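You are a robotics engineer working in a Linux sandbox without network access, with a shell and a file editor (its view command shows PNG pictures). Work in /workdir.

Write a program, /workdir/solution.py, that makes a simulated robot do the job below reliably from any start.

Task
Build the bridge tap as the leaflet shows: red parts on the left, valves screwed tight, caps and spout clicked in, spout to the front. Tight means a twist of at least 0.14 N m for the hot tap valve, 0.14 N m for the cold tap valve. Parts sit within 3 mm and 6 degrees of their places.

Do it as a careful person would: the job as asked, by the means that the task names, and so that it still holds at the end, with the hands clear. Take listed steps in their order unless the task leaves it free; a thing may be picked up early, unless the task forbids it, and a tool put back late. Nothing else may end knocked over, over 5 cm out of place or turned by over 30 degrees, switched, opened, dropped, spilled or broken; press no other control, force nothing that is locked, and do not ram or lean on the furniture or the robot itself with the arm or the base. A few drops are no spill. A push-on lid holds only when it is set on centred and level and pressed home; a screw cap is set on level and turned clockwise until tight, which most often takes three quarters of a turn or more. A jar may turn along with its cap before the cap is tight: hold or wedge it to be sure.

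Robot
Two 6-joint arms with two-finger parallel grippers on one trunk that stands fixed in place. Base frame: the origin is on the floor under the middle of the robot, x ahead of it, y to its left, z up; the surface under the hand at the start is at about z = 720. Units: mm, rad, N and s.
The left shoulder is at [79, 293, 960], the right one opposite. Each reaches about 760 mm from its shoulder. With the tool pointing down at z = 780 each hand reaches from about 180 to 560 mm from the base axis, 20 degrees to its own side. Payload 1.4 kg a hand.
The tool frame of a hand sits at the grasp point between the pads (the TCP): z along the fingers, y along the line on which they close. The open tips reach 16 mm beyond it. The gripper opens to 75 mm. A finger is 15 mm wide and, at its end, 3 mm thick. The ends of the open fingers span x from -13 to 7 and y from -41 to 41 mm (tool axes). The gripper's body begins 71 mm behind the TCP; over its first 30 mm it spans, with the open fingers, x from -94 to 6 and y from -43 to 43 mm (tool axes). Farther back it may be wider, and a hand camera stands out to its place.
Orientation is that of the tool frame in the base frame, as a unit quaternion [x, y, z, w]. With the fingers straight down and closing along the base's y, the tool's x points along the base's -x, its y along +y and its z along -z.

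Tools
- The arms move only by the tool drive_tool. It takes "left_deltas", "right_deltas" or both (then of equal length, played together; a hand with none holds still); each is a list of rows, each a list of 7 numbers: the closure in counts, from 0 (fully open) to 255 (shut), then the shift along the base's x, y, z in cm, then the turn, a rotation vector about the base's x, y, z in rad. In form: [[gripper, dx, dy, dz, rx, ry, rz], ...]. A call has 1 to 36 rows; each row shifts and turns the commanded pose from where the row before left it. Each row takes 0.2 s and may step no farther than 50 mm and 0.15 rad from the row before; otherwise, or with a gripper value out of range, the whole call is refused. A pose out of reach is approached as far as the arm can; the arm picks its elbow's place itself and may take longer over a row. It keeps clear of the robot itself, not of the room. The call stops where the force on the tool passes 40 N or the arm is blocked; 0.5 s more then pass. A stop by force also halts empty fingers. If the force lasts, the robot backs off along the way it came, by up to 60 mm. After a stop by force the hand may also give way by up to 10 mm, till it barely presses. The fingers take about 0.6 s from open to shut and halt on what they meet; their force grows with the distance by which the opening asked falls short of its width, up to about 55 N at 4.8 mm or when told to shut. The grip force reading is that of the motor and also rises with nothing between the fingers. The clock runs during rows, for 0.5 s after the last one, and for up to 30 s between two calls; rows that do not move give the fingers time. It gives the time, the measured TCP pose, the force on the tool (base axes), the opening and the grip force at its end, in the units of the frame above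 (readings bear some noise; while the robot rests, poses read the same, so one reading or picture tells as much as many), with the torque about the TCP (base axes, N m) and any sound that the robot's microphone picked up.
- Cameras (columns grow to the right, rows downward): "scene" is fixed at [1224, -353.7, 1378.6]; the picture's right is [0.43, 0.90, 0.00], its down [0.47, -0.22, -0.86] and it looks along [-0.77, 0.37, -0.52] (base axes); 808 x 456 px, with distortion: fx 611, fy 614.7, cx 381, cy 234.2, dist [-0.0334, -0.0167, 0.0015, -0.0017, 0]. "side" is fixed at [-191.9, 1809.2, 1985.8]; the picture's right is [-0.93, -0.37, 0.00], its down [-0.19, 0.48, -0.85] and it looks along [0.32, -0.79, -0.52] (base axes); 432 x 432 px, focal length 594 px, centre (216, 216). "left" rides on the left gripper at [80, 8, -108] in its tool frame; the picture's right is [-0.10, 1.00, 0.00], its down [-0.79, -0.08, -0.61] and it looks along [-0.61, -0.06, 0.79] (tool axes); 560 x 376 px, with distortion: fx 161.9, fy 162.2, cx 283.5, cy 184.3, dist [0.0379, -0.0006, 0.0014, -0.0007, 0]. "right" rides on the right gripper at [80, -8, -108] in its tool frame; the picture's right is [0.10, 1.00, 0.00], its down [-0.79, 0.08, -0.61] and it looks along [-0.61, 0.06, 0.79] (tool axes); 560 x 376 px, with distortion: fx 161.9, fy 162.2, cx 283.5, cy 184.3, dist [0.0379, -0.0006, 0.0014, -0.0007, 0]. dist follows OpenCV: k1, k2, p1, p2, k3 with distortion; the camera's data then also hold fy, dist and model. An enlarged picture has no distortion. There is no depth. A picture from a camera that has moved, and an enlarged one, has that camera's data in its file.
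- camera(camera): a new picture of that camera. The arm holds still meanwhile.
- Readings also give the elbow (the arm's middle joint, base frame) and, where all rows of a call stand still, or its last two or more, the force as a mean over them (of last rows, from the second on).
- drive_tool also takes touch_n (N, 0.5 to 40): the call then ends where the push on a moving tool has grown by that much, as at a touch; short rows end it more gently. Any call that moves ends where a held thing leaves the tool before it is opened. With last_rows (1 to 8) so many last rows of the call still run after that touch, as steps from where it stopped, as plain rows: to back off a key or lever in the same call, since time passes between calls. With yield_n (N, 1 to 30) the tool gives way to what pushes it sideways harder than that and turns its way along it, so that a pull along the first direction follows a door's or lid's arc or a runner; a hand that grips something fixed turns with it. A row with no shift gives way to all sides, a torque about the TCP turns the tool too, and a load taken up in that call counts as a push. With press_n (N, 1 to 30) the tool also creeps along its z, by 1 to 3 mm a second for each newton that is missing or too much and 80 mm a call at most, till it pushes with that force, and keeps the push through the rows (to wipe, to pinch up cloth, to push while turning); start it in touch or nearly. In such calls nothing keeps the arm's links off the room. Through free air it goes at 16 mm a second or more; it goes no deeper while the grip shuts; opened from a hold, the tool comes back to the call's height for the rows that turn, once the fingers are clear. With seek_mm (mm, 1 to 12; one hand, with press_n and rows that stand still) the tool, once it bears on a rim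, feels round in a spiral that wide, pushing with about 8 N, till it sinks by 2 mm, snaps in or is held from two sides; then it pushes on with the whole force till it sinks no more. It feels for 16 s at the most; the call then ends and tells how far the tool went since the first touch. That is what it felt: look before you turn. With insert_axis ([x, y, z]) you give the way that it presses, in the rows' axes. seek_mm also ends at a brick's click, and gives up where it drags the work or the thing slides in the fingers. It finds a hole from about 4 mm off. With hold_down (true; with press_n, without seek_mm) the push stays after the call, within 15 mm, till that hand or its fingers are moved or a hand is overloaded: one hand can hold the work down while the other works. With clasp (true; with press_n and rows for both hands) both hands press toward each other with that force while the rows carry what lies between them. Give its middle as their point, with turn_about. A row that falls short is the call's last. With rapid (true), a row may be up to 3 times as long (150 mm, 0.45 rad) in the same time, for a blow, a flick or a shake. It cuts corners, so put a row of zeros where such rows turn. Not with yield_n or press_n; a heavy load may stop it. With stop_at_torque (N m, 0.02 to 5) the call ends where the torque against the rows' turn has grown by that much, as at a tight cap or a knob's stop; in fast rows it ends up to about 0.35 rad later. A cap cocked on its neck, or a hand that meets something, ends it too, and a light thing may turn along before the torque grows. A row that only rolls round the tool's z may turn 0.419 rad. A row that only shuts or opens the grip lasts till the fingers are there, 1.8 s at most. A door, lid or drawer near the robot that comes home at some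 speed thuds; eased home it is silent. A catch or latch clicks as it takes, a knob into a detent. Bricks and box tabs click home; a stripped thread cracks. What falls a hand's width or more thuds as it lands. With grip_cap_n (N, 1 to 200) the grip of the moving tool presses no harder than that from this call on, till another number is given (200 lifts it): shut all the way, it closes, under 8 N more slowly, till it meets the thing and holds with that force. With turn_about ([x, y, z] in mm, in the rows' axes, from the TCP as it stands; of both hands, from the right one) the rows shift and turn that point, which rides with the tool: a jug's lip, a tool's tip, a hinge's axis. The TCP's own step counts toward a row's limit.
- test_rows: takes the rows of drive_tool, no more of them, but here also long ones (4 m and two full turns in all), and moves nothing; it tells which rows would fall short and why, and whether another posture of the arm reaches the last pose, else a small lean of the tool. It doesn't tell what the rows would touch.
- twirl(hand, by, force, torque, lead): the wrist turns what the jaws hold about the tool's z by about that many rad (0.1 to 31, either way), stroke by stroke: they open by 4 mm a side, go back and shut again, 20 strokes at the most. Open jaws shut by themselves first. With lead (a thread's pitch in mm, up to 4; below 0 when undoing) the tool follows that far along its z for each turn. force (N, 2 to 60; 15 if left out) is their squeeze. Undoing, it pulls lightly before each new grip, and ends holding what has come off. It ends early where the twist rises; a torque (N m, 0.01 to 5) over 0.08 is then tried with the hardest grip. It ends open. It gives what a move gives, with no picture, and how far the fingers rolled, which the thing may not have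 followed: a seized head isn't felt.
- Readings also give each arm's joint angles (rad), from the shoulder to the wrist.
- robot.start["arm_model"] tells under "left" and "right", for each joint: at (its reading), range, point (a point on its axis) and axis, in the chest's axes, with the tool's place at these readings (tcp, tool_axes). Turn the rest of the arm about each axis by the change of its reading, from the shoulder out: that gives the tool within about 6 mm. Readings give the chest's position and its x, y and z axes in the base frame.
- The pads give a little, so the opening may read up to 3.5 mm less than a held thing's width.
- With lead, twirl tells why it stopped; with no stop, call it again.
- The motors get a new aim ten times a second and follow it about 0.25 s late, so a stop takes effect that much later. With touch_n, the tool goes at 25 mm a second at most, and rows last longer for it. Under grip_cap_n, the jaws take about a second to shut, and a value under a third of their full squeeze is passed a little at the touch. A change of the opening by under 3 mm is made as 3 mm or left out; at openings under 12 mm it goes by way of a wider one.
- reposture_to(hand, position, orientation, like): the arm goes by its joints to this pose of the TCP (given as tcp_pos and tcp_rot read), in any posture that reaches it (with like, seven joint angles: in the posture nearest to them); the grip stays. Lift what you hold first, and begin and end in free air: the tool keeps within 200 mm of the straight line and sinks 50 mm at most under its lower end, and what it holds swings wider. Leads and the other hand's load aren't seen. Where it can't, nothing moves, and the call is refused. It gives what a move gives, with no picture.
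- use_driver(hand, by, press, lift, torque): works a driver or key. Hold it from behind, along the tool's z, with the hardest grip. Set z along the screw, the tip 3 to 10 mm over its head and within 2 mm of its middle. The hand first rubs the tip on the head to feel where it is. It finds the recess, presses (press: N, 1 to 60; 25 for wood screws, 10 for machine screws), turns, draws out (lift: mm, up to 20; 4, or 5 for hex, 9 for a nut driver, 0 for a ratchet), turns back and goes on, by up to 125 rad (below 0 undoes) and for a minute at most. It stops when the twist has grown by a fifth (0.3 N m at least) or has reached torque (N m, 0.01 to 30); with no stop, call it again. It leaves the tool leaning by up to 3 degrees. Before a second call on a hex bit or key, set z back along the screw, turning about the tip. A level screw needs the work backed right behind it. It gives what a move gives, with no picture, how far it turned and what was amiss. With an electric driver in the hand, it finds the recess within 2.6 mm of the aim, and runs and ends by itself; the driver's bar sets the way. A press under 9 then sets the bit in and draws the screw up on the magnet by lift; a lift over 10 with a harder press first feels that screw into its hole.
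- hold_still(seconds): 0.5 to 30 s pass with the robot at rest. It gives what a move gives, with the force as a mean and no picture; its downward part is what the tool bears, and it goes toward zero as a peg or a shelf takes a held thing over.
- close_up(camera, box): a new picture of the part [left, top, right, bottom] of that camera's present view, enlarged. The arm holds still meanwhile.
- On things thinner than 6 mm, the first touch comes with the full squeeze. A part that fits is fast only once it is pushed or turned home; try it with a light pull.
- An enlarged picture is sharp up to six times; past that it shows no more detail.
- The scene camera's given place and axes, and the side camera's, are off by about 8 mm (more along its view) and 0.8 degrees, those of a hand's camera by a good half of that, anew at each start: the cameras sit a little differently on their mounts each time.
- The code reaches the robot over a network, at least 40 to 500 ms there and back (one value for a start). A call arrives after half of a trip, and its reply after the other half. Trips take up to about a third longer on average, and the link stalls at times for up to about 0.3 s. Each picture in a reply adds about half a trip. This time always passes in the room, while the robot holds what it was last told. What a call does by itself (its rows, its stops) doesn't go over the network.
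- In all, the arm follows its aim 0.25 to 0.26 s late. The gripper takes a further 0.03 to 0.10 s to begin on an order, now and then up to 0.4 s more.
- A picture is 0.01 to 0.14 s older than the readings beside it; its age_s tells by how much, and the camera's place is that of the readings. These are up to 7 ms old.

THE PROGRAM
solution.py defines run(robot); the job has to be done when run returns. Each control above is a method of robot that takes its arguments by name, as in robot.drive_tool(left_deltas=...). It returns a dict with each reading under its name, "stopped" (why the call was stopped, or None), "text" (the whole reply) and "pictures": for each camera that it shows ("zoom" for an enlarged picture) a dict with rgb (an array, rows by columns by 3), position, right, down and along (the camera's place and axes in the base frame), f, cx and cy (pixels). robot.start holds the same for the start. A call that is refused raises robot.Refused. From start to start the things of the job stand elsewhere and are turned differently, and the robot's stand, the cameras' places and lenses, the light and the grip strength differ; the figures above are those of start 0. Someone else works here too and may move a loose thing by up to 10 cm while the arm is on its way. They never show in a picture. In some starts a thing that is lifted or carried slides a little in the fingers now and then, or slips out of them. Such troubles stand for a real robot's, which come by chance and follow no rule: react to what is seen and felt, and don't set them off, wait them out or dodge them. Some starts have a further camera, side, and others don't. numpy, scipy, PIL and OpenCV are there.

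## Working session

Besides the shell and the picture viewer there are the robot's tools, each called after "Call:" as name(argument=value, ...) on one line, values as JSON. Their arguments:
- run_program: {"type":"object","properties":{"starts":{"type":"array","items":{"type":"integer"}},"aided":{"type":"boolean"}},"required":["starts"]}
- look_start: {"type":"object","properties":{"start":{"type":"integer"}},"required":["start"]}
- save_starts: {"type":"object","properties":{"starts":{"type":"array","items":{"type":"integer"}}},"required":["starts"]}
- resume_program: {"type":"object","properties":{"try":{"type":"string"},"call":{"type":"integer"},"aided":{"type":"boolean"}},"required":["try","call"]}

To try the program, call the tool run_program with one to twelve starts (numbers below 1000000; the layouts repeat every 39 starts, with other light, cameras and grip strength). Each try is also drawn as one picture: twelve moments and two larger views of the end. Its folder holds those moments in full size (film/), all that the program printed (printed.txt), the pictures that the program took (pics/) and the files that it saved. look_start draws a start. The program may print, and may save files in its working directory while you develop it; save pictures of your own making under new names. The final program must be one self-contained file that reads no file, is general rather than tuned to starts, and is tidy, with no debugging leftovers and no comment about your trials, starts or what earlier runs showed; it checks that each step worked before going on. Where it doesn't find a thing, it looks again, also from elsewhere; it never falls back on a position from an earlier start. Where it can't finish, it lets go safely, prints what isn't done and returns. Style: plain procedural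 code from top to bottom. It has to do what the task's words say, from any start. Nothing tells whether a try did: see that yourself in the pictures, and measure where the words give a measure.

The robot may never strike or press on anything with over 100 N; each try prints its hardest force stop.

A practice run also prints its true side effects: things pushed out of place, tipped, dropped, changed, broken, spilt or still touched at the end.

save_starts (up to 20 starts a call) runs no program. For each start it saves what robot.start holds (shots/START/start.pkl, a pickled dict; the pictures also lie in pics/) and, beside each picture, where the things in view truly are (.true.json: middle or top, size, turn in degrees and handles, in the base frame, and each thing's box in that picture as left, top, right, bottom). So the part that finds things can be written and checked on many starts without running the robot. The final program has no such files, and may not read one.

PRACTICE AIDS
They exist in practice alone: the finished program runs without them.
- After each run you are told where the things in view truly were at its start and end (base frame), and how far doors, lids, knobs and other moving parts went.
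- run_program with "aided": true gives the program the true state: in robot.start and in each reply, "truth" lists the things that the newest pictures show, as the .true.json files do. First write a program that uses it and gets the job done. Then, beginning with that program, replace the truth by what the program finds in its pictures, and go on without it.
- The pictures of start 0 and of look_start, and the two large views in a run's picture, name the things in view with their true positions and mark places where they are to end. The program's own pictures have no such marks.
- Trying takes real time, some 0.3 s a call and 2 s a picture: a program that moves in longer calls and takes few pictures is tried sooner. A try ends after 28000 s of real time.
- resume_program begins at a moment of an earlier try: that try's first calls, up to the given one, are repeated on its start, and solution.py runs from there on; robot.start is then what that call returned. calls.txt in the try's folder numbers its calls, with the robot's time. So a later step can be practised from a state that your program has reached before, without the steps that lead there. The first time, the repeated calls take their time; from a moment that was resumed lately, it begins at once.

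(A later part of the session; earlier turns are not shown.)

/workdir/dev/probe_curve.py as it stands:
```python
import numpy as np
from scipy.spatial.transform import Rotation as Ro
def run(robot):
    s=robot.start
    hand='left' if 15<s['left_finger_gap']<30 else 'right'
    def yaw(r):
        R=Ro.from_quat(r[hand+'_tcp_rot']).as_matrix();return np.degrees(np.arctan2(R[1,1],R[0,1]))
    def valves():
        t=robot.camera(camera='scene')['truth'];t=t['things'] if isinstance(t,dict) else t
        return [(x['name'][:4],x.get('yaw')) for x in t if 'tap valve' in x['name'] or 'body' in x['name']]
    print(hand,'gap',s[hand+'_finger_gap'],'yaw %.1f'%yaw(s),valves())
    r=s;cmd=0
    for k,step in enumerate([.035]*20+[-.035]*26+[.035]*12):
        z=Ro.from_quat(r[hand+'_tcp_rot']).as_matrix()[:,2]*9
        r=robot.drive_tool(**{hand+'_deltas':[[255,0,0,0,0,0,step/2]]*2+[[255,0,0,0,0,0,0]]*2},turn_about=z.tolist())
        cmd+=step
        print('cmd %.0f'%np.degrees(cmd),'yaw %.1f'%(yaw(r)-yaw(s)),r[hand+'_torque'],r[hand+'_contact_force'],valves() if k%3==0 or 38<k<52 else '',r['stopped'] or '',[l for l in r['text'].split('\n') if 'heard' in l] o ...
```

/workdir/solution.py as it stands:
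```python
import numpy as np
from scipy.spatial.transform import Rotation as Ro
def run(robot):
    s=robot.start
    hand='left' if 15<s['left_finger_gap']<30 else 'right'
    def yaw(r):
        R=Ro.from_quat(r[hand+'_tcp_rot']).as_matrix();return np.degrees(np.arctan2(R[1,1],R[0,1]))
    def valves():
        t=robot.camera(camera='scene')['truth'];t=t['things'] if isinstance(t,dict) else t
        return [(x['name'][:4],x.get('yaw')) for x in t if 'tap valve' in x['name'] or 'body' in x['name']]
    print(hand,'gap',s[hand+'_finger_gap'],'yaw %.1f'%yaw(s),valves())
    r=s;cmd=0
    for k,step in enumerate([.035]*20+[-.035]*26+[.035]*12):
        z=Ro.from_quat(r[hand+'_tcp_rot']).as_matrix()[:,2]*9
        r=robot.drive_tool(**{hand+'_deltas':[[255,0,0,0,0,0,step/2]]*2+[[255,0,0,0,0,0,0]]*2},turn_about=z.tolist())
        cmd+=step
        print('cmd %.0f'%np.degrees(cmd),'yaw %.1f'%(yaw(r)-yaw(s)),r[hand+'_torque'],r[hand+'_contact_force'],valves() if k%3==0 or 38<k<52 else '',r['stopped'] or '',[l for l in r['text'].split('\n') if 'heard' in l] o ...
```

Call:
resume_program(try="043_start1028", call=363, aided=true)

```text
start 1028: the program ran to its end; ended at 958 s after 87 calls; force stops 0; side effects: bridge tap cold valve is still touched; picture: runs/046_start1028/film.png
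truly, at the start (base frame, mm): deck flange middle [415.0, 273.0, 744.0], turned -137.0 degrees; deck flange middle [414.0, 495.0, 744.0], turned -120.0 degrees; bridge body middle [428.0, 110.0, 777.0], turned -90.0 degrees; valve shroud middle [592.0, -163.0, 750.0], turned 159.0 degrees; cross handle middle [355.0, -119.0, 735.0], turned 80.0 degrees; valve shroud middle [495.0, -157.0, 750.0], turned 86.0 degrees; cross handle middle [427.0, -269.0, 746.0], turned 82.0 degrees; spout bush middle [264.0, 122.0, 734.0], turned -102.0 degrees; hot tap valve middle [655.0, -85.0, 774.0], turned -90.0 degrees; hot index cap middle [437.0, -71.0, 744.0], turned 165.0 degrees; cold tap valve middle [655.0, -150.0, 774.0], turned -90.0 degrees; cold index cap middle [420.0, -145.0, 744.0], turned -90.0 degrees; swan neck spout middle [611.0, 387.0, 760.0], turned 110.0 degrees; oak tap deck middle [560.0, 110.0, 770.0], turned -90.0 degrees; tap kit board middle [540.0, 110.0, 740.0], turned -90.0 degrees
truly, at the end (base frame, mm): deck flange middle [560.0, 21.0, 774.0], turned -123.0 degrees; deck flange middle [560.0, 201.0, 774.0], turned -167.0 degrees; bridge body middle [559.0, 110.0, 819.0], turned -90.0 degrees; valve shroud middle [592.0, -163.0, 750.0], turned 159.0 degrees; valve shroud middle [495.0, -157.0, 750.0], turned 86.0 degrees; cross handle middle [427.0, -269.0, 746.0], turned 82.0 degrees; spout bush middle [264.0, 122.0, 734.0], turned -102.0 degrees; hot tap valve middle [559.0, 200.0, 864.0], turned -45.0 degrees; cold tap valve middle [559.0, 20.0, 864.0], turned -64.0 degrees; cold index cap middle [420.0, -145.0, 744.0], turned -90.0 degrees; swan neck spout middle [611.0, 387.0, 760.0], turned 111.0 degrees; oak tap deck middle [560.0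, 110.0, 770.0], turned -90.0 degrees; tap kit board middle [540.0, 110.0, 740.0], turned -90.0 degrees
 0.15] [4.4, 0.5, 0.4]   
cmd 18 yaw 20.3 [0.05, 0.04, 0.18] [3.8, -0.5, 1.3] [('brid', -90.0), ('hot ', -45.0), ('cold', -52.0)]  
cmd 16 yaw 18.4 [0.08, -0.01, 0.22] [3.9, -0.6, 0.4]   
cmd 14 yaw 16.5 [0.06, 0.0, 0.21] [3.5, -1.5, 0.4]   
cmd 12 yaw 14.3 [0.09, 0.01, 0.21] [4.1, -0.7, 0.7] [('brid', -90.0), ('hot ', -45.0), ('cold', -58.0)]  
cmd 10 yaw 12.5 [-0.03, 0.02, 0.26] [3.3, -1.8, 1.3]   
cmd 8 yaw 10.6 [-0.04, 0.08, 0.28] [3.1, -0.7, 1.6]   
cmd 6 yaw 8.6 [0.05, 0.03, 0.28] [3.2, -0.8, 0.8] [('brid', -90.0), ('hot ', -45.0), ('cold', -64.0)]  
cmd 4 yaw 6.8 [0.03, 0.06, 0.31] [3.6, -1.2, 0.9]   
cmd 2 yaw 4.6 [0.0, 0.05, 0.32] [2.7, -1.6, 1.4]   
cmd 0 yaw 2.7 [0.09, 0.07, 0.33] [2.3, -1.7, 1.5] [('brid', -90.0), ('hot ', -45.0), ('cold', -70.0)]  
cmd -2 yaw 0.5 [-0.03, 0.12, 0.31] [2.2, -1.5, 1.8] [('brid', -90.0), ('hot ', -45.0), ('cold', -72.0)]  
cmd -4 yaw -0.3 [0.02, 0.16, 0.65] [3.0, -1.3, 0.4] [('brid', -90.0), ('hot ', -45.0), ('cold', -72.0)]  
cmd -6 yaw -1.9 [0.11, 0.16, 0.9] [3.1, -3.4, 0.5] [('brid', -90.0), ('hot ', -45.0), ('cold', -72.0)]  
cmd -8 yaw -4.0 [-0.03, 0.09, 0.75] [1.2, -2.3, 0.8] [('brid', -90.0), ('hot ', -45.0), ('cold', -72.0)]  
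cmd -10 yaw -5.3 [-0.04, 0.22, 1.08] [3.9, -2.6, 0.4] [('brid', -90.0), ('hot ', -45.0), ('cold', -72.0)]  
cmd -12 yaw -7.2 [0.01, 0.31, 1.16] [3.5, -3.7, 2.5] [('brid', -90.0), ('hot ', -45.0), ('cold', -72.0)]  
cmd -10 yaw -7.3 [-0.01, 0.14, 0.62] [2.4, -1.4, -0.2] [('brid', -90.0), ('hot ', -45.0), ('cold', -72.0)]  
cmd -8 yaw -7.2 [-0.03, 0.05, 0.24] [1.7, 0.2, -0.9] [('brid', -90.0), ('hot ', -45.0), ('cold', -72.0)]  
cmd -6 yaw -5.7 [0.05, -0.02, 0.28] [0.5, -0.9, -0.1] [('brid', -90.0), ('hot ', -45.0), ('cold', -72.0)]  
cmd -4 yaw -3.0 [0.09, -0.06, 0.59] [2.3, -0.3, -0.6] [('brid', -91.0), ('hot ', -46.0), ('cold', -73.0)]  
cmd -2 yaw -2.3 [0.07, -0.1, 0.13] [-0.2, -1.6, 0.1] [('brid', -91.0), ('hot ', -45.0), ('cold', -73.0)]  
cmd 0 yaw -1.2 [0.07, -0.13, 0.02] [-1.8, -0.6, 0.2] [('brid', -91.0), ('hot ', -45.0), ('cold', -73.0)]  
cmd 2 yaw 0.3 [0.07, -0.16, -0.2] [-3.0, 0.2, -0.1]   
cmd 4 yaw 1.6 [0.05, -0.18, -0.33] [-2.9, -0.8, 0.5]   
cmd 6 yaw 3.6 [0.07, -0.11, -0.34] [-2.6, -0.1, 0.9] [('brid', -90.0), ('hot ', -45.0), ('cold', -69.0)]  
cmd 8 yaw 5.4 [0.01, -0.13, -0.37] [-3.3, -0.2, -0.5]   
cmd 10 yaw 7.7 [-0.08, -0.06, -0.26] [-3.6, -0.8, 0.5]   
cmd 12 yaw 9.4 [-0.08, -0.04, -0.34] [-4.6, -0.2, -1.2] [('brid', -90.0), ('hot ', -45.0), ('cold', -64.0)]
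```

```bash
cd /workdir; cut -c1-130 runs/046_start1028/printed.txt | head -36
```

```text
right gap 22.3 yaw 138.6 [('brid', -90.0), ('hot ', -45.0), ('cold', -73.0)]
cmd 2 yaw 0.1 [-0.01, -0.14, -0.2] [-1.2, 0.7, 0.5] [('brid', -90.0), ('hot ', -45.0), ('cold', -72.0)]  
cmd 4 yaw 1.8 [0.11, -0.16, -0.33] [-3.0, 0.2, 0.2]   
cmd 6 yaw 3.5 [0.15, -0.22, -0.32] [-3.4, 0.1, -0.1]   
cmd 8 yaw 5.9 [0.08, -0.27, -0.4] [-4.3, 0.1, -1.2] [('brid', -90.0), ('hot ', -45.0), ('cold', -67.0)]  
cmd 10 yaw 7.5 [-0.11, -0.03, -0.31] [-3.4, -0.1, -0.2]   
cmd 12 yaw 9.8 [-0.07, -0.17, -0.34] [-4.2, -1.3, 0.3]   
cmd 14 yaw 11.7 [0.0, -0.21, -0.32] [-5.3, -1.2, -0.4] [('brid', -90.0), ('hot ', -45.0), ('cold', -61.0)]  
cmd 16 yaw 13.5 [0.09, -0.25, -0.3] [-5.6, -1.0, -0.6]   
cmd 18 yaw 16.0 [0.16, -0.2, -0.28] [-5.0, -1.5, -0.6]   
cmd 20 yaw 17.6 [-0.02, -0.18, -0.22] [-4.9, -0.8, 0.6] [('brid', -90.0), ('hot ', -45.0), ('cold', -56.0)]  
cmd 22 yaw 19.8 [-0.08, -0.18, -0.24] [-6.7, -0.8, 0.0]   
cmd 24 yaw 21.6 [-0.05, -0.15, -0.21] [-4.9, -1.3, -0.2]   
cmd 26 yaw 23.9 [0.0, -0.2, -0.19] [-6.2, -2.1, 0.5] [('brid', -90.0), ('hot ', -45.0), ('cold', -49.0)]  
cmd 28 yaw 26.0 [0.15, -0.19, -0.16] [-5.6, -1.4, -0.1]   
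cmd 30 yaw 28.0 [0.11, -0.2, -0.16] [-5.6, -1.7, 0.1]   
cmd 32 yaw 30.0 [-0.09, -0.14, -0.16] [-6.5, -2.8, 1.5] [('brid', -90.0), ('hot ', -45.0), ('cold', -43.0)]  
cmd 34 yaw 31.9 [-0.03, -0.16, -0.14] [-7.4, -1.0, -0.1]   
cmd 36 yaw 34.1 [0.01, -0.17, -0.13] [-6.6, -2.2, 0.2]   
cmd 38 yaw 36.3 [0.09, -0.14, -0.13] [-7.5, -2.1, -0.6] [('brid', -90.0), ('hot ', -45.0), ('cold', -37.0)]  
cmd 40 yaw 38.3 [0.12, -0.14, -0.12] [-5.4, -1.5, 0.2]   
cmd 38 yaw 38.1 [-0.21, -0.04, -0.03] [3.9, 0.2, 0.7]   
cmd 36 yaw 37.1 [-0.23, -0.07, 0.05] [5.4, -0.8, 1.4] [('brid', -90.0), ('hot ', -45.0), ('cold', -36.0)]  
cmd 34 yaw 35.5 [-0.08, -0.04, 0.04] [6.5, -0.3, 1.0]   
cmd 32 yaw 33.7 [-0.07, -0.03, 0.12] [5.4, -0.1, 1.4]   
cmd 30 yaw 31.6 [-0.11, 0.0, 0.12] [5.8, -0.7, 1.1] [('brid', -90.0), ('hot ', -45.0), ('cold', -41.0)]  
cmd 28 yaw 29.8 [-0.1, 0.02, 0.06] [5.5, -1.4, 0.8]   
cmd 26 yaw 27.9 [0.01, -0.03, 0.12] [5.4, 0.2, 0.1]   
cmd 24 yaw 26.0 [0.01, -0.03, 0.11] [4.0, -0.5, 1.5] [('brid', -90.0), ('hot ', -45.0), ('cold', -47.0)]  
cmd 22 yaw 23.9 [0.09, 0.02, 0.15] [5.6, -0.5, 0.2]   
cmd 20 yaw 22.3 [0.06, -0.02, 0.15] [4.4, 0.5, 0.4]   
cmd 18 yaw 20.3 [0.05, 0.04, 0.18] [3.8, -0.5, 1.3] [('brid', -90.0), ('hot ', -45.0), ('cold', -52.0)]  
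cmd 16 yaw 18.4 [0.08, -0.01, 0.22] [3.9, -0.6, 0.4]   
cmd 14 yaw 16.5 [0.06, 0.0, 0.21] [3.5, -1.5, 0.4]   
cmd 12 yaw 14.3 [0.09, 0.01, 0.21] [4.1, -0.7, 0.7] [('brid', -90.0), ('hot ', -45.0), ('cold', -58.0)]  
cmd 10 yaw 12.5 [-0.03, 0.02, 0.26] [3.3, -1.8, 1.3]   
```

```bash
cd /workdir; grep -n reposture runs/043_start1013/calls.txt; sed -i 's/enumerate(\[.035\]\*20+\[-.035\]\*26+\[.035\]\*12)/enumerate([-.035]*6)/; s/valves() if k%3==0 or 38<k<52 else .., *r\[/valves(),r[/' dev/probe_curve.py; grep -n "enumerate\|print('cmd" dev/probe_curve.py; cp dev/probe_curve.py solution.py
```

```text
261:261 595.1 s reposture_to
267:267 602.2 s reposture_to
359:359 840.3 s reposture_to
365:365 847.6 s reposture_to
13:    for k,step in enumerate([-.035]*6):
17:        print('cmd %.0f'%np.degrees(cmd),'yaw %.1f'%(yaw(r)-yaw(s)),r[hand+'_torque'],r[hand+'_contact_force'],valves(),r['stopped'] or '',[l for l in r['text'].split('\n') if 'heard' in l] or '')
```

Call:
resume_program(try="043_start1013", call=365, aided=true)

```text
start 1013: the program ran to its end; ended at 858 s after 13 calls; force stops 0; side effects: bridge tap cold valve is still touched; picture: runs/047_start1013/film.png
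truly, at the start (base frame, mm): deck flange middle [489.0, 180.0, 744.0], turned -79.0 degrees; deck flange middle [428.0, 290.0, 744.0], turned -156.0 degrees; bridge body middle [348.0, -144.0, 769.0], turned -14.0 degrees; valve shroud middle [572.0, -346.0, 750.0], turned 74.0 degrees; cross handle middle [327.0, -254.0, 728.0], turned 65.0 degrees; valve shroud middle [482.0, -372.0, 750.0], turned -114.0 degrees; cross handle middle [398.0, -412.0, 746.0], turned -30.0 degrees; spout bush middle [354.0, 88.0, 737.0], turned -93.0 degrees; hot tap valve middle [655.0, -285.0, 774.0], turned -90.0 degrees; hot index cap middle [430.0, -274.0, 744.0], turned 176.0 degrees; cold tap valve middle [655.0, -350.0, 774.0], turned -90.0 degrees; cold index cap middle [420.0, -345.0, 744.0], turned -90.0 degrees; swan neck spout middle [611.0, 187.0, 760.0], turned 111.0 degrees; oak tap deck middle [560.0, -90.0, 770.0], turned -90.0 degrees; tap kit board middle [540.0, -90.0, 740.0], turned -90.0 degrees
truly, at the end (base frame, mm): deck flange middle [559.0, -180.0, 774.0], turned -122.0 degrees; deck flange middle [559.0, 1.0, 774.0], turned 175.0 degrees; bridge body middle [560.0, -89.0, 819.0], turned -91.0 degrees; valve shroud middle [572.0, -346.0, 750.0], turned 74.0 degrees; cross handle middle [327.0, -254.0, 728.0], turned 65.0 degrees; valve shroud middle [482.0, -372.0, 750.0], turned -114.0 degrees; cross handle middle [398.0, -412.0, 746.0], turned -30.0 degrees; spout bush middle [354.0, 88.0, 737.0], turned -93.0 degrees; hot tap valve middle [561.0, 1.0, 864.0], turned -60.0 degrees; hot index cap middle [430.0, -274.0, 744.0], turned 176.0 degrees; cold tap valve middle [559.0, -179.0, 864.0], turned -67.0 degrees; cold index cap middle [420.0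, -345.0, 744.0], turned -90.0 degrees; swan neck spout middle [611.0, 187.0, 760.0], turned 111.0 degrees; oak tap deck middle [560.0, -89.0, 770.0], turned -90.0 degrees; tap kit board middle [540.0, -90.0, 740.0], turned -90.0 degrees; bridge tap leaflet middle [842.0, 75.0, 853.0], turned -87.0 degrees
right gap 22.6 yaw 84.5 [('brid', -90.0), ('hot ', -59.0), ('cold', -67.0)]
cmd -2 yaw -0.0 [-0.02, -0.18, 0.36] [-3.8, -2.5, -0.3] [('brid', -90.0), ('hot ', -59.0), ('cold', -67.0)]  
cmd -4 yaw -0.2 [0.09, -0.31, 0.76] [-3.3, -4.1, 0.7] [('brid', -91.0), ('hot ', -59.0), ('cold', -67.0)]  
cmd -6 yaw -1.0 [0.2, -0.33, 1.19] [-4.1, -5.3, 0.0] [('brid', -91.0), ('hot ', -59.0), ('cold', -67.0)]  
cmd -8 yaw -1.8 [0.27, -0.35, 1.5] [-2.6, -6.6, -0.2] [('brid', -91.0), ('hot ', -59.0), ('cold', -67.0)]  
cmd -10 yaw -5.1 [0.15, 0.0, 1.11] [-4.7, -5.4, -0.5] [('brid', -91.0), ('hot ', -60.0), ('cold', -67.0)]  
cmd -12 yaw -7.2 [0.2, 0.03, 1.06] [-3.3, -5.9, 0.3] [('brid', -91.0), ('hot ', -60.0), ('cold', -67.0)]
```

```bash
cd /workdir; cp dev/probe_curve.py solution.py; ls runs | tail -4; grep -n reposture runs/043_start1022/calls.txt
```

```text
044_start1028
045_start1028
046_start1028
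047_start1013
239:239 516.9 s reposture_to
244:244 521.7 s reposture_to
339:339 751.1 s reposture_to
348:348 765.0 s reposture_to
```

Call:
resume_program(try="043_start1022", call=348, aided=true)

```text
start 1022: the program ran to its end; ended at 774 s after 13 calls; force stops 0; side effects: bridge tap cold valve is still touched; picture: runs/048_start1022/film.png
truly, at the start (base frame, mm): deck flange middle [432.0, 131.0, 744.0], turned 59.0 degrees; deck flange middle [431.0, 342.0, 744.0], turned -146.0 degrees; bridge body middle [373.0, -60.0, 769.0], turned -1.0 degrees; valve shroud middle [355.0, -1.0, 732.0], turned 129.0 degrees; cross handle middle [368.0, -129.0, 743.0], turned 95.0 degrees; valve shroud middle [318.0, -208.0, 732.0], turned 159.0 degrees; cross handle middle [439.0, -362.0, 746.0], turned 162.0 degrees; spout bush middle [321.0, 129.0, 737.0], turned -170.0 degrees; hot tap valve middle [655.0, -185.0, 774.0], turned -90.0 degrees; hot index cap middle [433.0, -197.0, 744.0], turned -68.0 degrees; cold tap valve middle [655.0, -250.0, 774.0], turned -90.0 degrees; cold index cap middle [422.0, -261.0, 744.0], turned 93.0 degrees; swan neck spout middle [611.0, 287.0, 760.0], turned 111.0 degrees; oak tap deck middle [560.0, 10.0, 770.0], turned -90.0 degrees; tap kit board middle [540.0, 10.0, 740.0], turned -90.0 degrees
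truly, at the end (base frame, mm): deck flange middle [560.0, -80.0, 774.0], turned 45.0 degrees; deck flange middle [560.0, 101.0, 774.0], turned -176.0 degrees; bridge body middle [559.0, 10.0, 819.0], turned -90.0 degrees; valve shroud middle [355.0, -1.0, 732.0], turned 129.0 degrees; cross handle middle [367.0, -129.0, 742.0], turned 96.0 degrees; valve shroud middle [318.0, -208.0, 732.0], turned 159.0 degrees; cross handle middle [439.0, -362.0, 746.0], turned 162.0 degrees; spout bush middle [321.0, 129.0, 737.0], turned -170.0 degrees; hot tap valve middle [559.0, 100.0, 865.0], turned -60.0 degrees; hot index cap middle [433.0, -197.0, 744.0], turned -68.0 degrees; cold tap valve middle [557.0, -80.0, 865.0], turned -59.0 degrees; cold index cap middle [422.0, -261.0, 744.0], turned 93.0 degrees; swan neck spout middle [611.0, 287.0, 760.0], turned 111.0 degrees; oak tap deck middle [560.0, 10.0, 770.0], turned -90.0 degrees; tap kit board middle [540.0, 10.0, 740.0], turned -90.0 degrees; bridge tap leaflet middle [863.0, 170.0, 853.0], turned -91.0 degrees
right gap 22.7 yaw 151.1 [('brid', -90.0), ('hot ', -60.0), ('cold', -59.0)]
cmd -2 yaw -0.4 [-0.19, 0.2, 0.55] [2.7, -1.6, -0.2] [('brid', -90.0), ('hot ', -60.0), ('cold', -59.0)]  
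cmd -4 yaw -1.0 [-0.08, 0.23, 0.87] [5.2, -2.0, 0.1] [('brid', -90.0), ('hot ', -60.0), ('cold', -59.0)]  
cmd -6 yaw -2.3 [-0.05, 0.2, 1.06] [5.6, -3.3, 0.1] [('brid', -90.0), ('hot ', -60.0), ('cold', -59.0)]  
cmd -8 yaw -4.2 [-0.01, 0.21, 1.06] [6.1, -3.9, -0.5] [('brid', -90.0), ('hot ', -60.0), ('cold', -59.0)]  
cmd -10 yaw -6.7 [-0.01, 0.21, 0.97] [5.7, -3.1, 0.1] [('brid', -90.0), ('hot ', -60.0), ('cold', -59.0)]  
cmd -12 yaw -8.4 [0.07, 0.22, 0.94] [6.1, -2.6, 0.8] [('brid', -90.0), ('hot ', -60.0), ('cold', -59.0)]
```

```bash
cd /workdir; cp final_043.py solution.py; cmp solution.py runs/043_start1001/solution.py && echo "solution.py is the tested file"
```

```text
solution.py is the tested file
```

```bash
cd /workdir; cmp solution.py runs/043_start1034/solution.py && echo "identical to the tested file"; python3 -c "import ast;ast.parse(open('solution.py').read());print('parses')"; grep -nE "^(import|from) " solution.py; echo "-- file access / debugging / aids:"; grep -nE "\bopen\(|pickle|imwrite|imread|hooks|truth|# dev|TODO|\bsys\b|\bos\b" solution.py; echo "-- prints:"; grep -n "print(" solution.py; echo "-- outcomes:"; cat runs/043_start*/printed.txt | sort | uniq -c
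```

```text
identical to the tested file
parses
6:import itertools
7:import re
9:import numpy as np
10:import cv2
11:from scipy.optimize import least_squares
12:from scipy.spatial import ConvexHull
13:from scipy.spatial.transform import Rotation
-- file access / debugging / aids:
-- prints:
2302:        print('The deck was not found.')
2312:        print('The robot refused a call:', refusal)
2320:    print('Not done: ' + ', '.join(faults) + '.' if faults else 'The tap is built.')
-- outcomes:
     12 The tap is built.
```

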